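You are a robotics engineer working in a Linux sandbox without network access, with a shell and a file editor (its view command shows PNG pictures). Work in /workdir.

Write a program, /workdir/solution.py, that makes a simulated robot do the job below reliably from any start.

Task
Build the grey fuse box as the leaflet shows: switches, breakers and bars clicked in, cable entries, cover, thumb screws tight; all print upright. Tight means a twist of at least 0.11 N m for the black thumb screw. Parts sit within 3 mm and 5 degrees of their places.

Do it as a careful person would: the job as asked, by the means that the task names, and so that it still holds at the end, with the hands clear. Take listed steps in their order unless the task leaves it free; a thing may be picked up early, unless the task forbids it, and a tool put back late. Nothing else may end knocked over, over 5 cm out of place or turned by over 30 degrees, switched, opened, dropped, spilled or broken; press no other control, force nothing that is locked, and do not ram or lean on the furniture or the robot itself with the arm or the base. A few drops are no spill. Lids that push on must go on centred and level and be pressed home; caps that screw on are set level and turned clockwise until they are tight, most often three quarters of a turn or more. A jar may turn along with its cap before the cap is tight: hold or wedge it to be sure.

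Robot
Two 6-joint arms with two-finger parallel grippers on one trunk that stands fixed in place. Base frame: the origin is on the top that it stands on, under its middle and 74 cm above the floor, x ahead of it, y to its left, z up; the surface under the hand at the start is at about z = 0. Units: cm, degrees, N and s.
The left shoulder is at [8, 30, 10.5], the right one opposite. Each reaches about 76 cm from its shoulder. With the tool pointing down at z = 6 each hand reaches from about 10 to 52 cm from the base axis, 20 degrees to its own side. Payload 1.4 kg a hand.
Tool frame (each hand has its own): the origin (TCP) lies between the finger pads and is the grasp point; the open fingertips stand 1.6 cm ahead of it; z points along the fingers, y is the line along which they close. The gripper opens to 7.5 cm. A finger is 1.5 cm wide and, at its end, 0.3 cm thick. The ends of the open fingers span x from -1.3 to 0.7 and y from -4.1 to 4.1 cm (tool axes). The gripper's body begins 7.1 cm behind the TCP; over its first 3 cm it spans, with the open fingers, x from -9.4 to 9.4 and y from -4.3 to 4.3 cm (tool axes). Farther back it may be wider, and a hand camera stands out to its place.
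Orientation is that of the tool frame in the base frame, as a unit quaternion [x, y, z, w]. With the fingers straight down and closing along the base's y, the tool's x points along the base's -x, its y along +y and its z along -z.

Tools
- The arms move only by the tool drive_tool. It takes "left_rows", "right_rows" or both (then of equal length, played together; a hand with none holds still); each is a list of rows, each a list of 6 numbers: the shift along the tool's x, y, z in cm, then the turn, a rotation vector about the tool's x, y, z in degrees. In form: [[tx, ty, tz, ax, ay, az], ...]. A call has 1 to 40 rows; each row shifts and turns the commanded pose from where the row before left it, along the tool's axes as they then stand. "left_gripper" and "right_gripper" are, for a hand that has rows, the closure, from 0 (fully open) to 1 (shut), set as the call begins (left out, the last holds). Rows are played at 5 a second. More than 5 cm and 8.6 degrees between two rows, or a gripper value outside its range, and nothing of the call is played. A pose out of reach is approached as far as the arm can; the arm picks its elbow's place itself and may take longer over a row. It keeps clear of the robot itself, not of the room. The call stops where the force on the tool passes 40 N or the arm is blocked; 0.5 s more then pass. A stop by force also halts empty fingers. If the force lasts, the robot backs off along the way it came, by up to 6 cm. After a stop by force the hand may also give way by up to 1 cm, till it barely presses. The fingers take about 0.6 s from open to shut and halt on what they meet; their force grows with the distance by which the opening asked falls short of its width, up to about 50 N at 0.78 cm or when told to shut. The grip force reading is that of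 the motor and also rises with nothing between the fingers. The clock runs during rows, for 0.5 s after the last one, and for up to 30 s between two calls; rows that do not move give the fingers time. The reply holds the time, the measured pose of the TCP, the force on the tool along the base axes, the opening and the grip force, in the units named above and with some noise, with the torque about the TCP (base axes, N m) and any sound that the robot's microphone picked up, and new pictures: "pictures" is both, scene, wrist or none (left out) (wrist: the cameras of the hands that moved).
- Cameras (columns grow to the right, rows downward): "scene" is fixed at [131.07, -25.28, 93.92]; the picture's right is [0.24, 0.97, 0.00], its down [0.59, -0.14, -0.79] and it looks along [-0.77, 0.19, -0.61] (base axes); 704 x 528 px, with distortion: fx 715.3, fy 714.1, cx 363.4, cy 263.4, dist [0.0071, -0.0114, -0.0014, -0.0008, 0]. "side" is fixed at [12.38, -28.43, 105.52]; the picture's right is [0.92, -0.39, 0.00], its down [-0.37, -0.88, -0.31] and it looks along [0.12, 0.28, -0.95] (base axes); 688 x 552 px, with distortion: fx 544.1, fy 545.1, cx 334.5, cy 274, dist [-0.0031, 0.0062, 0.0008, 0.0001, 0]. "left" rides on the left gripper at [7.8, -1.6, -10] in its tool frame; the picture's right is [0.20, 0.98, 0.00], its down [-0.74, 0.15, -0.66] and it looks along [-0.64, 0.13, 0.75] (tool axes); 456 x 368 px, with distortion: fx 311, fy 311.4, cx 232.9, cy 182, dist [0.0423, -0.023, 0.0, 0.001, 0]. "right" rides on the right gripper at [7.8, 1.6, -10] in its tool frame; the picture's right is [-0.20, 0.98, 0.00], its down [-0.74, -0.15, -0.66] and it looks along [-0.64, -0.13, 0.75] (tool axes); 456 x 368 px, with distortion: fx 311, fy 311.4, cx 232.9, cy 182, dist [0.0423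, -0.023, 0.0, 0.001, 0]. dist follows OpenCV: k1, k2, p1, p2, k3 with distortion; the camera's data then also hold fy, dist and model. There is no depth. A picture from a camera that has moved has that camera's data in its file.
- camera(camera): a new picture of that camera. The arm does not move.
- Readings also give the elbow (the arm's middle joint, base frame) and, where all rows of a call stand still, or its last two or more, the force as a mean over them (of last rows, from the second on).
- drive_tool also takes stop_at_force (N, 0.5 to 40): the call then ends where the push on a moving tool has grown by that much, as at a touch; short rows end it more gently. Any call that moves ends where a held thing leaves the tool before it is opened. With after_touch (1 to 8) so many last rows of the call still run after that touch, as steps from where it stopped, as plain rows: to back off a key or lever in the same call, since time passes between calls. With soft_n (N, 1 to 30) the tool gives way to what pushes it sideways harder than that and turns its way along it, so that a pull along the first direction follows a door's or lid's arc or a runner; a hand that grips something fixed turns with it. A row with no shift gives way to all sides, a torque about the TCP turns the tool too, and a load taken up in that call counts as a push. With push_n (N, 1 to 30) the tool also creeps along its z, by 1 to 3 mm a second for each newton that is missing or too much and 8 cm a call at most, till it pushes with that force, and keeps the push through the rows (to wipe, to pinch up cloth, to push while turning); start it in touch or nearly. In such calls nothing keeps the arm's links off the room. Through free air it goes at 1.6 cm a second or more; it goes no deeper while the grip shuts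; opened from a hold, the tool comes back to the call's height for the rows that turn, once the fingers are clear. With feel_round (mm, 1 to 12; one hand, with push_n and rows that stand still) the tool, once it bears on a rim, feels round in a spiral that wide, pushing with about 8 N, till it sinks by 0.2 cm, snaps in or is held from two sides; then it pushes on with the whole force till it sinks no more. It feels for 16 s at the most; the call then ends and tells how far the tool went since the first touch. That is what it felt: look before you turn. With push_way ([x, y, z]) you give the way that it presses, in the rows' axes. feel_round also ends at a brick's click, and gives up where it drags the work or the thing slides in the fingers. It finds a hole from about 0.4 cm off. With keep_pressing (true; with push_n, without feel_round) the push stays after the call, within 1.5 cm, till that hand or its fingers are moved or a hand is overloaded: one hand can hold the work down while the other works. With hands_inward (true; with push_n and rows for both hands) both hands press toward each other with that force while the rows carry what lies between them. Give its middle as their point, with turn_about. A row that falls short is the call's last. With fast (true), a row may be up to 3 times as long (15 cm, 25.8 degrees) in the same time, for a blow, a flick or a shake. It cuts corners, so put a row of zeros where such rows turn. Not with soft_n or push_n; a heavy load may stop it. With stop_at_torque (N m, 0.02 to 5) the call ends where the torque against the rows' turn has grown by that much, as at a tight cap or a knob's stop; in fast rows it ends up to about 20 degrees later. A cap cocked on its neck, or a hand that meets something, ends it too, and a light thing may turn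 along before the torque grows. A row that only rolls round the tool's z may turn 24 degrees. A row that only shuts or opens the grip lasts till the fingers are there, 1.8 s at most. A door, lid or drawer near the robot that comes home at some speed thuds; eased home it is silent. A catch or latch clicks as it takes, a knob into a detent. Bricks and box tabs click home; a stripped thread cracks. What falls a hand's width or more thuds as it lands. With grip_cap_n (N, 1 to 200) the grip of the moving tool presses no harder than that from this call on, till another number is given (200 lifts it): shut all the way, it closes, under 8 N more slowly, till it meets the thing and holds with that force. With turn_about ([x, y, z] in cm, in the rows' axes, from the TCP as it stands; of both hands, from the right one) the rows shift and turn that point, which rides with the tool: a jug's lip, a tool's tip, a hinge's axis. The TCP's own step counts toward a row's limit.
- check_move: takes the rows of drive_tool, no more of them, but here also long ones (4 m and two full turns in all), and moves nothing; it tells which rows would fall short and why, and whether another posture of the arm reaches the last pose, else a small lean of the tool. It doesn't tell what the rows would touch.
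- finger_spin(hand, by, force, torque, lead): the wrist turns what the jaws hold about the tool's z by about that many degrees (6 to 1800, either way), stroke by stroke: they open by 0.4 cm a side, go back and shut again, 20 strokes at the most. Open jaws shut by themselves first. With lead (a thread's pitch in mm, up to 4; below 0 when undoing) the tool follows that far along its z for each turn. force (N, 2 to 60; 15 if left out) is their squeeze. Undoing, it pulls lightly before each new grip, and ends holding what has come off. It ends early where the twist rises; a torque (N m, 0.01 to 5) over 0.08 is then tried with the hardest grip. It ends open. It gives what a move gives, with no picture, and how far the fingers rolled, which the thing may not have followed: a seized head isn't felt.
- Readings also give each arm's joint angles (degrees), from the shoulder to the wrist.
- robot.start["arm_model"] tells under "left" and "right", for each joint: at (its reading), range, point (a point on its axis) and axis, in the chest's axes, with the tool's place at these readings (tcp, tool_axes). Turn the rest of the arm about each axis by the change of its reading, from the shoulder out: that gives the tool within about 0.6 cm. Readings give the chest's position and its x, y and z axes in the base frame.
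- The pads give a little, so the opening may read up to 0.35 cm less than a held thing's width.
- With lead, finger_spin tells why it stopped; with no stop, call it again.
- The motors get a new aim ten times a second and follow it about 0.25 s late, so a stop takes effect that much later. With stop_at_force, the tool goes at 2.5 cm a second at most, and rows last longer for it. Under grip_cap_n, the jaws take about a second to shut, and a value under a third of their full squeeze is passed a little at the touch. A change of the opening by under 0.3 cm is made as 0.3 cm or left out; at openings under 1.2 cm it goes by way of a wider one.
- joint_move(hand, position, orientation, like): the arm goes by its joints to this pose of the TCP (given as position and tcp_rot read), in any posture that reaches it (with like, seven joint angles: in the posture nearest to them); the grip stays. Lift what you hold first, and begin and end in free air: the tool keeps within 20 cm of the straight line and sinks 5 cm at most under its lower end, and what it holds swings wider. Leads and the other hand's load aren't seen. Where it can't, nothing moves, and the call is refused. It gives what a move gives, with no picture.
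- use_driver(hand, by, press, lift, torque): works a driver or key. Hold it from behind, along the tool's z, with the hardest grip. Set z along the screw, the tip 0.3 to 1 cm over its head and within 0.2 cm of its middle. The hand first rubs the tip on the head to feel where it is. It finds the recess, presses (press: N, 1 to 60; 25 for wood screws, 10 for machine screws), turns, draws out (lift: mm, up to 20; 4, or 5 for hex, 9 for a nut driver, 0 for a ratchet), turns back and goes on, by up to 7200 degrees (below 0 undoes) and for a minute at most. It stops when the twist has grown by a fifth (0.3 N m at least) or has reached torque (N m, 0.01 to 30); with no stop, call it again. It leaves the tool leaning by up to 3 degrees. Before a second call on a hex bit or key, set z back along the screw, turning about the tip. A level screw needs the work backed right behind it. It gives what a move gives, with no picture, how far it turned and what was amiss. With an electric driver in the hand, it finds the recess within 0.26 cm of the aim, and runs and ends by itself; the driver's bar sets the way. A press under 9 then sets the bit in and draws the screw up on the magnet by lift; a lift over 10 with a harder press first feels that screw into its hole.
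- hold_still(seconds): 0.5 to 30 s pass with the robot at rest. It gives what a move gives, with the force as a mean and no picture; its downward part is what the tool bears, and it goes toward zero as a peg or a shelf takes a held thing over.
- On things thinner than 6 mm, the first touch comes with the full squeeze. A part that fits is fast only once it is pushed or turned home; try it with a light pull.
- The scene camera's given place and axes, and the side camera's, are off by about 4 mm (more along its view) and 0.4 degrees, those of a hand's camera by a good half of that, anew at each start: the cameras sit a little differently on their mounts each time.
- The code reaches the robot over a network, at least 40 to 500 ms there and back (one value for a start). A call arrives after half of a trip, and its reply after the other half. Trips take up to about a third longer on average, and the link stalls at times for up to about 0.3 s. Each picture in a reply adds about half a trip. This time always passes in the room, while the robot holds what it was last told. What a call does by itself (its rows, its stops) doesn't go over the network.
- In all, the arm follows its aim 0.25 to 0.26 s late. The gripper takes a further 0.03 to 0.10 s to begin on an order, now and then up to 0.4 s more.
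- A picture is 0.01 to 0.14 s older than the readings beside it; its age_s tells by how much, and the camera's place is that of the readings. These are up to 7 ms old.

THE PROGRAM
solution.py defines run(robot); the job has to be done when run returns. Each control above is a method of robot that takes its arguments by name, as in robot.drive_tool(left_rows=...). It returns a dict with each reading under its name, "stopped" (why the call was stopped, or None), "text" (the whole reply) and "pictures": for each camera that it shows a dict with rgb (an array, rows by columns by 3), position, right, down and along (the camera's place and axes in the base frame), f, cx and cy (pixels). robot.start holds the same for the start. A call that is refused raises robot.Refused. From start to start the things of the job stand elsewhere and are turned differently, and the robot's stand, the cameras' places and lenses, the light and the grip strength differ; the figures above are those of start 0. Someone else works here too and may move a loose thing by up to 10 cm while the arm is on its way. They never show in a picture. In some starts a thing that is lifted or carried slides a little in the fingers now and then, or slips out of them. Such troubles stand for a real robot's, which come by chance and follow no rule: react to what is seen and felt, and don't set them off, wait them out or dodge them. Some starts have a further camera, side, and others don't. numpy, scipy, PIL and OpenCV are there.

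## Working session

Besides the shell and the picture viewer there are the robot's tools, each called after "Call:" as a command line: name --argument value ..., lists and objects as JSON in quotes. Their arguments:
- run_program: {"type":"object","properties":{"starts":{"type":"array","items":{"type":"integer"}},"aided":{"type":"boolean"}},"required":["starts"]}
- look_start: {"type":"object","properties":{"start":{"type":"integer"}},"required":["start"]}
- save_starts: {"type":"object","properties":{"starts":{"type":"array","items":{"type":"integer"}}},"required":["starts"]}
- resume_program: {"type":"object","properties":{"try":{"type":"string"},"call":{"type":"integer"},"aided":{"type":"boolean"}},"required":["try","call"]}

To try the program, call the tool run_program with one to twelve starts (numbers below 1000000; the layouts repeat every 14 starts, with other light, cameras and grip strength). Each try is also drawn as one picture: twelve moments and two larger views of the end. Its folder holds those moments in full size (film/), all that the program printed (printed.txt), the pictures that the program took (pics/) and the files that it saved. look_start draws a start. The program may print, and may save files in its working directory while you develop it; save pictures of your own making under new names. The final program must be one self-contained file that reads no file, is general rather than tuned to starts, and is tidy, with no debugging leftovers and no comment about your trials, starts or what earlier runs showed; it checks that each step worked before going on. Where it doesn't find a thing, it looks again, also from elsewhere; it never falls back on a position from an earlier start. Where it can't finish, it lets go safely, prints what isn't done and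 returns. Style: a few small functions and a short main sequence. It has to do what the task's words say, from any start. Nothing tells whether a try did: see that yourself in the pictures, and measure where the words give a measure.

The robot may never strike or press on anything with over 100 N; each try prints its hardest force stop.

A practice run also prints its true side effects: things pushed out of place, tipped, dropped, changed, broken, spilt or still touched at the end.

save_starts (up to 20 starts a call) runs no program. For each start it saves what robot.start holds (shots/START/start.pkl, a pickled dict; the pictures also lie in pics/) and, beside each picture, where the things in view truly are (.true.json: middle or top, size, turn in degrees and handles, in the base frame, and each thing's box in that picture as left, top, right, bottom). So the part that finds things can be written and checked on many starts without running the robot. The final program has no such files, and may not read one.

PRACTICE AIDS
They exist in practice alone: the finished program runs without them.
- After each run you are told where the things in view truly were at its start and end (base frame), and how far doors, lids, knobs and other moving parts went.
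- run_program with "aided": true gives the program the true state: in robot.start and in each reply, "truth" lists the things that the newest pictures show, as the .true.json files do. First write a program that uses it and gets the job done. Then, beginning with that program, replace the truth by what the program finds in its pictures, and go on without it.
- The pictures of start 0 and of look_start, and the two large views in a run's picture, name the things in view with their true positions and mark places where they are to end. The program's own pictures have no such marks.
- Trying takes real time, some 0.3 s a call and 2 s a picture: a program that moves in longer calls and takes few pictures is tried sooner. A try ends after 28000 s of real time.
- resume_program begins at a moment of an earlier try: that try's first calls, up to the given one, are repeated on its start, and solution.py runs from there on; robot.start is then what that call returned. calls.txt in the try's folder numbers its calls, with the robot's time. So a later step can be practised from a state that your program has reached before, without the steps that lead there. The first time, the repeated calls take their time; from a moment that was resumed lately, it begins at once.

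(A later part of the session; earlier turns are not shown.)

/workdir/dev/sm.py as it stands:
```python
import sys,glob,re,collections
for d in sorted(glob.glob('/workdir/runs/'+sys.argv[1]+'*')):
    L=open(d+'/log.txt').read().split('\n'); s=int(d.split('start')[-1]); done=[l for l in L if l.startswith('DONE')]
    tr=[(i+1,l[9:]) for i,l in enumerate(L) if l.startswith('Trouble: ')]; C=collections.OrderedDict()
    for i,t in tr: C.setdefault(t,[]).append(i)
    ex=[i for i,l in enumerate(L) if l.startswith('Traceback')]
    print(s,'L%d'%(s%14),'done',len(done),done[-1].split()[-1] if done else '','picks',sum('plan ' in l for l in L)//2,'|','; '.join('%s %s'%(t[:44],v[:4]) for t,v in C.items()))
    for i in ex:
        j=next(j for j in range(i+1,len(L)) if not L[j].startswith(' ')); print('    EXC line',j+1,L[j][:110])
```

Call:
run_program --starts '[368,369,370,371,372,373,374,375,376,377]' --aided true

```text
start 368: the program ran to its end; ended at 4203 s after 3226 calls; force stops 1, the hardest at 52 N; side effects: none; picture: runs/024_start368/film.png
truly, at the start (base frame, cm): black cable entry middle [16.5, -11.6, 1.4], turned -12.0 degrees; black cable entry middle [19.2, -5.7, 1.4], turned 122.0 degrees; white fuse box cover middle [41.2, -25.4, 3.3], turned 85.0 degrees; red main switch middle [41.5, 23.6, 5.0], turned -90.0 degrees; black trip switch middle [39.4, 17.2, 3.0], turned -99.0 degrees; blue circuit breaker middle [28.5, 15.6, 5.0], turned -90.0 degrees; blue circuit breaker middle [28.5, 25.2, 5.0], turned -90.0 degrees; blue circuit breaker middle [28.5, 30.0, 5.0], turned -90.0 degrees; yellow circuit breaker middle [28.5, 20.4, 5.0], turned -90.0 degrees; yellow circuit breaker middle [28.5, 34.8, 5.0], turned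 -90.0 degrees; blue neutral bar middle [41.5, 29.6, 2.5], turned 0.0 degrees; green earth bar middle [40.4, 33.7, 1.9], turned -155.0 degrees; black thumb screw middle [20.3, -26.7, 1.6], turned 178.0 degrees; black thumb screw middle [15.1, -32.6, 0.9], turned 55.0 degrees; grey fuse box middle [36.0, 0.0, 4.2], turned -90.0 degrees; fuse box kit board middle [36.0, 0.0, 1.5], turned -90.0 degrees
truly, at the end (base frame, cm): black cable entry middle [26.5, 3.9, 3.4], turned -90.0 degrees; black cable entry middle [26.5, -4.2, 3.4], turned 91.0 degrees; white fuse box cover middle [36.0, -0.1, 6.9], turned -90.0 degrees; red main switch middle [35.9, 6.1, 5.7], turned -90.0 degrees; black trip switch middle [35.9, 2.5, 5.7], turned -90.0 degrees; blue circuit breaker middle [35.9, -0.2, 5.7], turned -90.0 degrees; blue circuit breaker middle [35.9, -2.0, 5.7], turned -90.0 degrees; blue circuit breaker middle [36.0, -3.8, 5.7], turned -90.0 degrees; yellow circuit breaker middle [36.0, -5.6, 5.7], turned -90.0 degrees; yellow circuit breaker middle [36.0, -7.4, 5.7], turned -90.0 degrees; blue neutral bar middle [42.6, 5.7, 2.9], turned -89.0 degrees; green earth bar middle [42.6, -2.9, 2.9], turned -90.0 degrees; black thumb screw middle [43.8, -8.7, 9.0], turned 46.0 degrees; black thumb screw middle [28.8, 9.3, 7.5], turned -110.0 degrees; grey fuse box middle [35.9, -0.2, 4.2], turned -90.0 degrees; fuse box kit board middle [36.0, 0.0, 1.5], turned -90.0 degrees
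truly, parts that move: white mailer tuck flap turns from 90 (shut) to 0 (open) degrees: -0 at the start, -0 to -0 on the way, -0 at the end; white mailer left lid wing turns from 90 (shut) to 0 (open) degrees: 0 at the start, 0 to 0 on the way, 0 at the end

start 369: the program ran to its end; ended at 2706 s after 2016 calls; force stops 0; side effects: none; picture: runs/024_start369/film.png
truly, at the start (base frame, cm): black cable entry middle [20.1, 8.5, 0.7], turned -97.0 degrees; black cable entry middle [19.4, -30.3, 1.4], turned -55.0 degrees; white fuse box cover middle [41.5, -26.1, 3.3], turned -168.0 degrees; red main switch middle [41.5, 23.6, 5.0], turned -90.0 degrees; black trip switch middle [41.5, 16.6, 5.0], turned -90.0 degrees; blue circuit breaker middle [28.5, 15.6, 5.0], turned -90.0 degrees; blue circuit breaker middle [28.5, 25.2, 5.0], turned -90.0 degrees; blue circuit breaker middle [28.5, 30.0, 5.0], turned -90.0 degrees; yellow circuit breaker middle [28.5, 20.4, 5.0], turned -90.0 degrees; yellow circuit breaker middle [28.5, 34.8, 5.0], turned -90.0 degrees; blue neutral bar middle [48.0, 26.4, 1.9], turned 86.0 degrees; green earth bar middle [38.8, 36.5, 1.9], turned -38.0 degrees; black thumb screw middle [24.4, -24.7, 2.5], turned 125.0 degrees; black thumb screw middle [19.7, -2.8, 1.3], turned 39.0 degrees; grey fuse box middle [36.0, 0.0, 4.2], turned -90.0 degrees; fuse box kit board middle [36.0, 0.0, 1.5], turned -90.0 degrees
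truly, at the end (base frame, cm): black cable entry middle [26.6, 4.1, 3.4], turned 91.0 degrees; black cable entry middle [26.5, -4.0, 3.4], turned 90.0 degrees; white fuse box cover middle [36.0, 0.0, 6.9], turned -90.0 degrees; red main switch middle [36.0, 6.3, 5.7], turned -90.0 degrees; black trip switch middle [35.9, 2.7, 5.7], turned -90.0 degrees; blue circuit breaker middle [36.0, -1.8, 5.7], turned -90.0 degrees; blue circuit breaker middle [36.0, 0.0, 5.7], turned -90.0 degrees; blue circuit breaker middle [36.0, -3.6, 5.7], turned -90.0 degrees; yellow circuit breaker middle [35.9, -5.4, 5.7], turned -90.0 degrees; yellow circuit breaker middle [35.9, -7.2, 5.7], turned -90.0 degrees; blue neutral bar middle [42.7, 5.8, 2.9], turned -90.0 degrees; green earth bar middle [42.6, -2.8, 2.9], turned 90.0 degrees; black thumb screw middle [29.0, 9.6, 7.5], turned -132.0 degrees; black thumb screw middle [42.9, -9.5, 7.5], turned 164.0 degrees; fuse box kit board middle [36.0, 0.0, 1.5], turned -90.0 degrees; grey fuse box middle [35.9, 0.0, 4.2], turned -90.0 degrees

start 370: the program ran to its end; ended at 2175 s after 2300 calls; force stops 1, the hardest at 47 N; side effects: none; picture: runs/024_start370/film.png
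truly, at the start (base frame, cm): black cable entry middle [17.9, 0.9, 1.4], turned 109.0 degrees; black cable entry middle [22.5, -13.9, 2.6], turned 157.0 degrees; white fuse box cover middle [41.9, -28.6, 3.3], turned -176.0 degrees; red main switch middle [41.5, 23.6, 5.0], turned -90.0 degrees; black trip switch middle [41.5, 16.6, 5.0], turned -90.0 degrees; blue circuit breaker middle [28.5, 15.6, 5.0], turned -90.0 degrees; blue circuit breaker middle [28.5, 25.2, 5.0], turned -90.0 degrees; blue circuit breaker middle [28.5, 30.0, 5.0], turned -90.0 degrees; yellow circuit breaker middle [28.5, 20.4, 5.0], turned -90.0 degrees; yellow circuit breaker middle [28.5, 34.8, 5.0], turned -90.0 degrees; blue neutral bar middle [38.8, 30.0, 1.9], turned 28.0 degrees; green earth bar middle [46.8, 35.9, 1.9], turned 133.0 degrees; black thumb screw middle [17.9, -33.2, 0.9], turned 168.0 degrees; black thumb screw middle [16.8, -14.4, 1.3], turned 152.0 degrees; grey fuse box middle [36.0, 0.0, 4.2], turned -90.0 degrees; fuse box kit board middle [36.0, 0.0, 1.5], turned -90.0 degrees
truly, at the end (base frame, cm): black cable entry middle [26.5, 4.1, 3.4], turned 89.0 degrees; black cable entry middle [26.5, -3.9, 3.4], turned 90.0 degrees; white fuse box cover middle [36.0, 0.2, 6.9], turned -90.0 degrees; red main switch middle [35.9, 6.4, 5.7], turned -90.0 degrees; black trip switch middle [35.9, 2.8, 5.7], turned -90.0 degrees; blue circuit breaker middle [35.9, -1.7, 5.7], turned -90.0 degrees; blue circuit breaker middle [36.0, 0.1, 5.7], turned -90.0 degrees; blue circuit breaker middle [35.9, -3.5, 5.7], turned -90.0 degrees; yellow circuit breaker middle [35.9, -5.3, 5.7], turned -90.0 degrees; yellow circuit breaker middle [35.9, -7.1, 5.7], turned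 -90.0 degrees; blue neutral bar middle [42.6, 5.9, 2.9], turned 90.0 degrees; green earth bar middle [42.6, -2.7, 2.9], turned -90.0 degrees; black thumb screw middle [28.9, 9.6, 7.5], turned -152.0 degrees; black thumb screw middle [42.9, -9.4, 7.5], turned -42.0 degrees; fuse box kit board middle [36.0, 0.0, 1.5], turned -90.0 degrees; grey fuse box middle [35.9, 0.1, 4.2], turned -90.0 degrees

start 371: the program ran to its end; ended at 2653 s after 2668 calls; force stops 0; side effects: none; picture: runs/024_start371/film.png
truly, at the start (base frame, cm): black cable entry middle [20.4, -12.2, 2.0], turned -131.0 degrees; black cable entry middle [22.3, 2.8, 2.6], turned 41.0 degrees; white fuse box cover middle [39.5, -26.0, 3.3], turned -90.0 degrees; red main switch middle [51.7, 26.0, 2.6], turned 0.0 degrees; black trip switch middle [38.3, 16.9, 3.0], turned 114.0 degrees; blue circuit breaker middle [28.5, 15.6, 5.0], turned -90.0 degrees; blue circuit breaker middle [28.5, 25.2, 5.0], turned -90.0 degrees; blue circuit breaker middle [28.5, 30.0, 5.0], turned -90.0 degrees; yellow circuit breaker middle [28.5, 20.4, 5.0], turned -90.0 degrees; yellow circuit breaker middle [28.5, 34.8, 5.0], turned -90.0 degrees; blue neutral bar middle [39.1, 29.8, 1.9], turned 168.0 degrees; green earth bar middle [47.8, 35.5, 1.9], turned -164.0 degrees; black thumb screw middle [25.0, -24.8, 2.5], turned 48.0 degrees; black thumb screw middle [21.8, -19.9, 1.5], turned -170.0 degrees; fuse box leaflet middle [62.9, -9.1, 13.3], turned -88.0 degrees; grey fuse box middle [36.0, 0.0, 4.2], turned -90.0 degrees
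truly, at the end (base frame, cm): black cable entry middle [26.8, -4.0, 3.4], turned 90.0 degrees; black cable entry middle [26.8, 4.0, 3.4], turned 90.0 degrees; white fuse box cover middle [36.2, 0.0, 6.9], turned -90.0 degrees; red main switch middle [36.2, 6.3, 5.7], turned -91.0 degrees; black trip switch middle [36.2, 2.7, 5.7], turned -90.0 degrees; blue circuit breaker middle [36.2, 0.0, 5.7], turned -90.0 degrees; blue circuit breaker middle [36.2, -3.6, 5.7], turned -90.0 degrees; blue circuit breaker middle [36.1, -1.8, 5.7], turned -90.0 degrees; yellow circuit breaker middle [36.2, -5.4, 5.7], turned -90.0 degrees; yellow circuit breaker middle [36.2, -7.2, 5.7], turned -90.0 degrees; blue neutral bar middle [42.9, 5.8, 2.9], turned 90.0 degrees; green earth bar middle [42.9, -2.8, 2.9], turned 90.0 degrees; black thumb screw middle [29.2, 9.5, 7.5], turned -169.0 degrees; black thumb screw middle [43.2, -9.5, 7.5], turned 169.0 degrees; grey fuse box middle [36.2, 0.0, 4.2], turned -90.0 degrees; fuse box kit board middle [36.0, 0.0, 1.5], turned -90.0 degrees

start 372: the program ran to its end; ended at 2323 s after 2687 calls; force stops 3, the hardest at 51 N; side effects: none; picture: runs/024_start372/film.png
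truly, at the start (base frame, cm): black cable entry middle [19.7, -37.1, 1.4], turned 49.0 degrees; black cable entry middle [20.0, 7.1, 0.7], turned 72.0 degrees; white fuse box cover middle [39.5, -26.0, 3.3], turned -90.0 degrees; red main switch middle [41.5, 23.6, 5.0], turned -90.0 degrees; black trip switch middle [42.7, 17.7, 3.0], turned 114.0 degrees; blue circuit breaker middle [28.5, 15.6, 5.0], turned -90.0 degrees; blue circuit breaker middle [28.5, 25.2, 5.0], turned -90.0 degrees; blue circuit breaker middle [28.5, 30.0, 5.0], turned -90.0 degrees; yellow circuit breaker middle [28.5, 20.4, 5.0], turned -90.0 degrees; yellow circuit breaker middle [28.5, 34.8, 5.0], turned -90.0 degrees; blue neutral bar middle [51.7, 29.8, 1.5], turned 173.0 degrees; green earth bar middle [48.2, 34.4, 1.9], turned 179.0 degrees; black thumb screw middle [20.6, -23.8, 1.3], turned 126.0 degrees; black thumb screw middle [21.4, -29.3, 1.4], turned -39.0 degrees; grey fuse box middle [36.0, 0.0, 4.2], turned -90.0 degrees; fuse box kit board middle [36.0, 0.0, 1.5], turned -90.0 degrees
truly, at the end (base frame, cm): black cable entry middle [26.6, -4.0, 3.4], turned 90.0 degrees; black cable entry middle [26.5, 4.0, 3.4], turned 90.0 degrees; white fuse box cover middle [36.0, 0.0, 6.9], turned -90.0 degrees; red main switch middle [35.9, 6.4, 5.7], turned -90.0 degrees; black trip switch middle [35.9, 2.8, 5.7], turned -90.0 degrees; blue circuit breaker middle [36.0, 0.1, 5.7], turned -90.0 degrees; blue circuit breaker middle [36.0, -1.7, 5.7], turned -90.0 degrees; blue circuit breaker middle [36.0, -3.5, 5.7], turned -90.0 degrees; yellow circuit breaker middle [36.0, -5.3, 5.7], turned -90.0 degrees; yellow circuit breaker middle [36.0, -7.1, 5.7], turned -90.0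 degrees; blue neutral bar middle [42.6, 5.9, 2.9], turned -91.0 degrees; green earth bar middle [42.6, -2.7, 2.9], turned 90.0 degrees; black thumb screw middle [28.9, 9.6, 7.5], turned -103.0 degrees; black thumb screw middle [42.9, -9.4, 7.5], turned 45.0 degrees; fuse box kit board middle [36.0, 0.0, 1.5], turned -90.0 degrees; grey fuse box middle [35.9, 0.1, 4.2], turned -90.0 degrees

start 373: the program ran to its end; ended at 2481 s after 2276 calls; force stops 0; side effects: none; picture: runs/024_start373/film.png
truly, at the start (base frame, cm): black cable entry middle [18.9, -6.6, 1.4], turned -5.0 degrees; black cable entry middle [17.2, -28.9, 1.4], turned 144.0 degrees; white fuse box cover middle [39.5, -21.0, 3.3], turned -90.0 degrees; red main switch middle [51.9, 27.5, 2.5], turned 0.0 degrees; black trip switch middle [51.3, 16.9, 2.7], turned 0.0 degrees; blue circuit breaker middle [28.5, 20.6, 5.0], turned -90.0 degrees; blue circuit breaker middle [28.5, 30.2, 5.0], turned -90.0 degrees; blue circuit breaker middle [28.5, 35.0, 5.0], turned -90.0 degrees; yellow circuit breaker middle [28.5, 25.4, 5.0], turned -90.0 degrees; yellow circuit breaker middle [28.5, 39.8, 5.0], turned -90.0 degrees; blue neutral bar middle [45.3, 35.1, 1.9], turned -24.0 degrees; green earth bar middle [36.4, 40.6, 1.9], turned -106.0 degrees; black thumb screw middle [20.0, -8.8, 1.3], turned 42.0 degrees; black thumb screw middle [25.7, -16.0, 2.5], turned -117.0 degrees; grey fuse box middle [36.0, 5.0, 4.2], turned -90.0 degrees; fuse box kit board middle [36.0, 5.0, 1.5], turned -90.0 degrees
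truly, at the end (base frame, cm): black cable entry middle [26.6, 1.1, 3.4], turned -90.0 degrees; black cable entry middle [26.7, 8.9, 3.4], turned -90.0 degrees; white fuse box cover middle [36.0, 4.9, 6.9], turned -91.0 degrees; red main switch middle [36.0, 11.3, 5.7], turned -90.0 degrees; black trip switch middle [36.0, 7.7, 5.7], turned -91.0 degrees; blue circuit breaker middle [36.0, 5.0, 5.7], turned -90.0 degrees; blue circuit breaker middle [36.0, 1.4, 5.7], turned -90.0 degrees; blue circuit breaker middle [36.0, 3.2, 5.7], turned -90.0 degrees; yellow circuit breaker middle [36.0, -0.4, 5.7], turned -90.0 degrees; yellow circuit breaker middle [36.0, -2.2, 5.7], turned -90.0 degrees; blue neutral bar middle [42.7, 10.7, 2.9], turned -90.0 degrees; green earth bar middle [42.7, 2.1, 2.9], turned -90.0 degrees; black thumb screw middle [43.0, -4.6, 7.5], turned -173.0 degrees; black thumb screw middle [29.1, 14.5, 7.5], turned -135.0 degrees; grey fuse box middle [36.0, 5.0, 4.2], turned -90.0 degrees; fuse box kit board middle [36.0, 5.0, 1.5], turned -90.0 degrees
truly, parts that move: white mailer tuck flap turns from 90 (shut) to 0 (open) degrees: -0 at the start, -0 to -0 on the way, -0 at the end; white mailer lid turns from 90 (shut) to 0 (open) degrees: -0 at the start, -0 to -0 on the way, -0 at the end

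start 374: the program ran to its end; ended at 2831 s after 2718 calls; force stops 1, the hardest at 45 N; side effects: none; picture: runs/024_start374/film.png
truly, at the start (base frame, cm): black cable entry middle [19.2, -31.1, 0.7], turned -64.0 degrees; black cable entry middle [16.1, -23.7, 1.4], turned 19.0 degrees; white fuse box cover middle [39.5, -26.0, 3.3], turned -90.0 degrees; red main switch middle [41.5, 23.6, 5.0], turned -90.0 degrees; black trip switch middle [51.3, 2.5, 2.7], turned 0.0 degrees; blue circuit breaker middle [28.5, 15.6, 5.0], turned -90.0 degrees; blue circuit breaker middle [28.5, 25.2, 5.0], turned -90.0 degrees; blue circuit breaker middle [28.5, 30.0, 5.0], turned -90.0 degrees; yellow circuit breaker middle [28.5, 20.4, 5.0], turned -90.0 degrees; yellow circuit breaker middle [28.5, 34.8, 5.0], turned -90.0 degrees; blue neutral bar middle [48.9, 27.1, 1.9], turned -112.0 degrees; green earth bar middle [48.1, 36.5, 1.9], turned 172.0 degrees; black thumb screw middle [18.0, -3.4, 1.3], turned -81.0 degrees; black thumb screw middle [15.5, -20.4, 0.9], turned 20.0 degrees; fuse box kit board middle [36.0, 0.0, 1.5], turned -90.0 degrees; grey fuse box middle [36.0, 0.0, 4.2], turned -90.0 degrees
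truly, at the end (base frame, cm): black cable entry middle [29.4, 23.8, 3.0], turned -141.0 degrees; black cable entry middle [16.1, -23.7, 1.4], turned 19.0 degrees; white fuse box cover middle [39.5, -25.9, 3.3], turned -90.0 degrees; red main switch middle [36.8, 24.5, 6.0], turned -98.0 degrees; black trip switch middle [34.7, 21.1, 5.7], turned -97.0 degrees; blue circuit breaker middle [34.4, 18.4, 5.7], turned -97.0 degrees; blue circuit breaker middle [34.2, 16.6, 5.7], turned -97.0 degrees; blue circuit breaker middle [34.0, 14.8, 5.7], turned -97.0 degrees; yellow circuit breaker middle [33.6, 11.3, 5.7], turned -97.0 degrees; yellow circuit breaker middle [33.8, 13.1, 5.7], turned -97.0 degrees; blue neutral bar middle [41.8, 23.3, 2.9], turned -97.0 degrees; green earth bar middle [40.7, 14.8, 2.9], turned -97.0 degrees; black thumb screw middle [18.0, -3.4, 1.3], turned -81.0 degrees; black thumb screw middle [15.5, -20.4, 0.9], turned 20.0 degrees; grey fuse box middle [34.4, 18.4, 4.2], turned -97.0 degrees; fuse box kit board middle [36.0, 0.1, 1.5], turned -90.0 degrees

start 375: the program ran to its end; ended at 2085 s after 2196 calls; force stops 2, the hardest at 52 N; side effects: none; picture: runs/024_start375/film.png
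truly, at the start (base frame, cm): black cable entry middle [18.2, 14.6, 1.4], turned 55.0 degrees; black cable entry middle [15.7, -37.5, 1.4], turned -50.0 degrees; white fuse box cover middle [39.5, -26.0, 3.3], turned -90.0 degrees; red main switch middle [41.5, 23.6, 5.0], turned -90.0 degrees; black trip switch middle [51.6, 16.7, 2.6], turned 0.0 degrees; blue circuit breaker middle [28.5, 15.6, 5.0], turned -90.0 degrees; blue circuit breaker middle [28.5, 25.2, 5.0], turned -90.0 degrees; blue circuit breaker middle [28.5, 30.0, 5.0], turned -90.0 degrees; yellow circuit breaker middle [28.5, 20.4, 5.0], turned -90.0 degrees; yellow circuit breaker middle [28.5, 34.8, 5.0], turned -90.0 degrees; blue neutral bar middle [46.8, 29.5, 1.9], turned -24.0 degrees; green earth bar middle [38.6, 37.0, 1.9], turned 137.0 degrees; black thumb screw middle [24.7, -16.8, 2.5], turned 34.0 degrees; black thumb screw middle [21.3, -15.2, 1.4], turned -42.0 degrees; grey fuse box middle [36.0, 0.0, 4.2], turned -90.0 degrees; fuse box kit board middle [36.0, 0.0, 1.5], turned -90.0 degrees
truly, at the end (base frame, cm): black cable entry middle [26.5, -4.0, 3.4], turned 90.0 degrees; black cable entry middle [26.6, 4.0, 3.4], turned -90.0 degrees; white fuse box cover middle [36.1, -0.1, 6.9], turned -90.0 degrees; red main switch middle [36.0, 6.3, 5.7], turned -90.0 degrees; black trip switch middle [36.0, 2.7, 5.7], turned -90.0 degrees; blue circuit breaker middle [36.0, 0.0, 5.7], turned -90.0 degrees; blue circuit breaker middle [35.9, -1.8, 5.7], turned -90.0 degrees; blue circuit breaker middle [35.9, -3.6, 5.7], turned -90.0 degrees; yellow circuit breaker middle [36.0, -5.4, 5.7], turned -90.0 degrees; yellow circuit breaker middle [35.9, -7.2, 5.7], turned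 -90.0 degrees; blue neutral bar middle [42.7, 5.8, 2.9], turned -90.0 degrees; green earth bar middle [42.7, -2.8, 2.9], turned 90.0 degrees; black thumb screw middle [29.0, 9.5, 7.5], turned 128.0 degrees; black thumb screw middle [43.0, -9.5, 7.5], turned -29.0 degrees; fuse box kit board middle [36.0, 0.0, 1.5], turned -90.0 degrees; grey fuse box middle [36.0, 0.0, 4.2], turned -90.0 degrees
truly, parts that move: white mailer tuck flap turns from 90 (shut) to 0 (open) degrees: -0 at the start, -0 to -0 on the way, -0 at the end

start 376: the program ran to its end; ended at 1674 s after 1647 calls; force stops 0; side effects: none; picture: runs/024_start376/film.png
truly, at the start (base frame, cm): black cable entry middle [18.5, -2.5, 1.4], turned -158.0 degrees; black cable entry middle [20.4, -9.8, 2.1], turned 3.0 degrees; white fuse box cover middle [39.5, -26.0, 3.3], turned -90.0 degrees; red main switch middle [51.2, 33.6, 2.8], turned 0.0 degrees; black trip switch middle [41.5, 16.6, 5.0], turned -90.0 degrees; blue circuit breaker middle [28.5, 15.6, 5.0], turned -90.0 degrees; blue circuit breaker middle [28.5, 25.2, 5.0], turned -90.0 degrees; blue circuit breaker middle [28.5, 30.0, 5.0], turned -90.0 degrees; yellow circuit breaker middle [28.5, 20.4, 5.0], turned -90.0 degrees; yellow circuit breaker middle [28.5, 34.8, 5.0], turned -90.0 degrees; blue neutral bar middle [37.6, 32.5, 1.9], turned 8.0 degrees; green earth bar middle [38.1, 37.9, 1.9], turned 163.0 degrees; black thumb screw middle [20.1, -18.6, 1.3], turned -140.0 degrees; black thumb screw middle [25.3, -16.9, 2.5], turned 111.0 degrees; grey fuse box middle [36.0, 0.0, 4.2], turned -90.0 degrees; fuse box kit board middle [36.0, 0.0, 1.5], turned -90.0 degrees
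truly, at the end (base frame, cm): black cable entry middle [26.6, -4.0, 3.4], turned -90.0 degrees; black cable entry middle [26.6, 4.1, 3.4], turned 90.0 degrees; white fuse box cover middle [36.1, 0.1, 6.9], turned -90.0 degrees; red main switch middle [36.0, 6.3, 5.7], turned -90.0 degrees; black trip switch middle [36.0, 2.7, 5.7], turned -90.0 degrees; blue circuit breaker middle [36.0, -1.8, 5.7], turned -90.0 degrees; blue circuit breaker middle [36.1, 0.0, 5.7], turned -90.0 degrees; blue circuit breaker middle [36.0, -3.6, 5.7], turned -90.0 degrees; yellow circuit breaker middle [36.0, -5.4, 5.7], turned -90.0 degrees; yellow circuit breaker middle [36.0, -7.2, 5.7], turned -90.0 degrees; blue neutral bar middle [42.7, 5.8, 2.9], turned 90.0 degrees; green earth bar middle [42.7, -2.8, 2.9], turned 91.0 degrees; black thumb screw middle [43.0, -9.5, 7.5], turned 14.0 degrees; black thumb screw middle [29.1, 9.6, 7.5], turned -122.0 degrees; fuse box kit board middle [36.0, 0.0, 1.5], turned -90.0 degrees; grey fuse box middle [36.0, 0.0, 4.2], turned -90.0 degrees
truly, parts that move: white mailer tuck flap turns from 90 (shut) to 0 (open) degrees: -0 at the start, -0 to -0 on the way, -0 at the end

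start 377: the program ran to its end; ended at 2043 s after 2077 calls; force stops 0; side effects: none; picture: runs/024_start377/film.png
truly, at the start (base frame, cm): black cable entry middle [15.6, 13.8, 2.1], turned -25.0 degrees; black cable entry middle [14.1, -1.3, 1.4], turned 138.0 degrees; white fuse box cover middle [34.5, -21.0, 3.3], turned -90.0 degrees; red main switch middle [34.4, 26.8, 3.0], turned 1.0 degrees; black trip switch middle [45.8, 8.2, 2.8], turned 0.0 degrees; blue circuit breaker middle [23.5, 20.6, 5.0], turned -90.0 degrees; blue circuit breaker middle [23.5, 30.2, 5.0], turned -90.0 degrees; blue circuit breaker middle [23.5, 35.0, 5.0], turned -90.0 degrees; yellow circuit breaker middle [23.5, 25.4, 5.0], turned -90.0 degrees; yellow circuit breaker middle [23.5, 39.8, 5.0], turned -90.0 degrees; blue neutral bar middle [36.5, 34.6, 2.5], turned 0.0 degrees; green earth bar middle [42.8, 41.5, 1.9], turned 51.0 degrees; black thumb screw middle [6.2, 12.5, 1.3], turned 125.0 degrees; black thumb screw middle [14.6, -6.8, 1.3], turned 0.0 degrees; grey fuse box middle [31.0, 5.0, 4.2], turned -90.0 degrees; fuse box kit board middle [31.0, 5.0, 1.5], turned -90.0 degrees
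truly, at the end (base frame, cm): black cable entry middle [21.5, 1.3, 3.4], turned -90.0 degrees; black cable entry middle [21.6, 9.4, 3.4], turned 90.0 degrees; white fuse box cover middle [30.9, 5.3, 6.9], turned -91.0 degrees; red main switch middle [31.0, 11.5, 5.7], turned -90.0 degrees; black trip switch middle [31.0, 7.9, 5.7], turned -90.0 degrees; blue circuit breaker middle [31.0, 5.2, 5.7], turned -90.0 degrees; blue circuit breaker middle [30.9, 1.7, 5.7], turned -90.0 degrees; blue circuit breaker middle [31.0, 3.4, 5.7], turned -90.0 degrees; yellow circuit breaker middle [31.0, -0.1, 5.7], turned -90.0 degrees; yellow circuit breaker middle [31.0, -2.0, 5.7], turned -90.0 degrees; blue neutral bar middle [37.7, 11.0, 2.9], turned -91.0 degrees; green earth bar middle [37.7, 2.4, 2.9], turned -90.0 degrees; black thumb screw middle [24.0, 14.8, 7.5], turned 114.0 degrees; black thumb screw middle [37.9, -4.3, 7.5], turned 106.0 degrees; grey fuse box middle [31.0, 5.2, 4.2], turned -90.0 degrees; fuse box kit board middle [31.0, 5.0, 1.5], turned -90.0 degrees
```

```bash
cd /workdir; tail -30 /tmp/mem.log | awk 'NR%6==0'; dev/py dev/sm.py 024 | cut -c1-520; for d in runs/024_*; do echo "${d: -3} $(grep -E 'X mouth|X hop|X rubbed|tight|DONE thumb' $d/log.txt | awk '/X mouth/{printf " M"} /X hop/{printf "."} /rubbed/{printf "R"} /tight/{printf " T%d",$2} /DONE/{printf " |%s",$NF}')"; done
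```

```text
19:25 332 3651 0.00
19:55 333 3651 0.00
20:25 335 3649 0.02
20:55 335 3649 0.03
21:25 335 3649 0.00
368 L4 done 13 3001s picks 27 | the switch has moved [98]; a part slipped from the fingers [158]; no clear place to look from [564]; the cover is not rightly in the fingers [951]; the fingers met something beside the thumb s [1110, 1156, 1234, 1260]; the hand is too near the robot's body [1127]; the thumb screw is not rightly in the finger [1181, 1204]; the thumb screw has moved [1275]; no thumb screw is to be found [2083, 2164]
369 L5 done 14 2699s picks 22 | a part slipped from the fingers [557]
370 L6 done 14 2169s picks 22 | the fuse box is not where it was [385, 654]
371 L7 done 14 2648s picks 27 | the breaker does not go in [487, 844]
372 L8 done 14 2317s picks 23 | the neutral bar does not go in [652]; no way to take the cable entry to its place [881]; the hand is too near the robot's body [1065]
373 L9 done 14 2476s picks 24 | the switch is not rightly in the fingers [202]; the earth bar does not go in [864]; the fingers met something beside the thumb s [1339]
374 L10 done 9 1939s picks 24 | the neutral bar does not go in [708]; the hand is too near the robot's body [855, 1069]; the fingers met something beside the earth b [880]; the fuse box is not where it was [988]; the cable entry does not go in [1344]; the fuse box is not to be found [1359, 1366, 1373, 1380]
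    EXC line 1499 core.Trouble: the cable entry could not be mounted
375 L11 done 14 2080s picks 24 | the neutral bar does not go in [694]
376 L12 done 14 1668s picks 19 | the fingers met something beside the thumb s [1074]
377 L13 done 14 2037s picks 23 | the breaker does not go in [591]
368  M. T2195 |3001s M.......... M.......... M.......... M.
369  M. T2200 |2268s M.. T2188 |2699s
370  M.R T2183 |1727s M..R T2611 |2169s
371  M.. T2185 |2233s M. T2190 |2648s
372  M.R T2186 |1924s M..R T2180 |2317s
373  M. T2189 |1977s M. T2471 |2476s
374 
375  M.....R T2188 |1725s M.R T2306 |2080s
376  M.R T2184 |1267s M..R T2180 |1668s
377  M.R T2173 |1673s M. T2180 |2037s
```

```bash
cd /workdir; ls; wc -l src/*.py; cat dev/build.sh; cat solution.py; ps aux | grep -v grep | grep -E "sleep 300|mem.log" 
```

```text
dev
pics
runs
shots
solution.py
src
src_bak_0904
start0
v
  112 src/a_geo.py
   77 src/b_shape.py
  213 src/c_view.py
  125 src/d_kit.py
  150 src/e_room.py
  128 src/f_arm.py
  268 src/g_bench.py
  122 src/h_plan.py
  338 src/i_job.py
  101 src/j_main.py
 1634 total
#!/bin/bash
cd /workdir/src; cat [a-z]_*.py > /workdir/dev/core.py
import sys
sys.path.insert(0,'/workdir/dev')
def run(robot):
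    import exp7; exp7.run(robot)
agent    12937  0.0  0.0   7696  3428 ?        S    21:25   0:00 sleep 300
```

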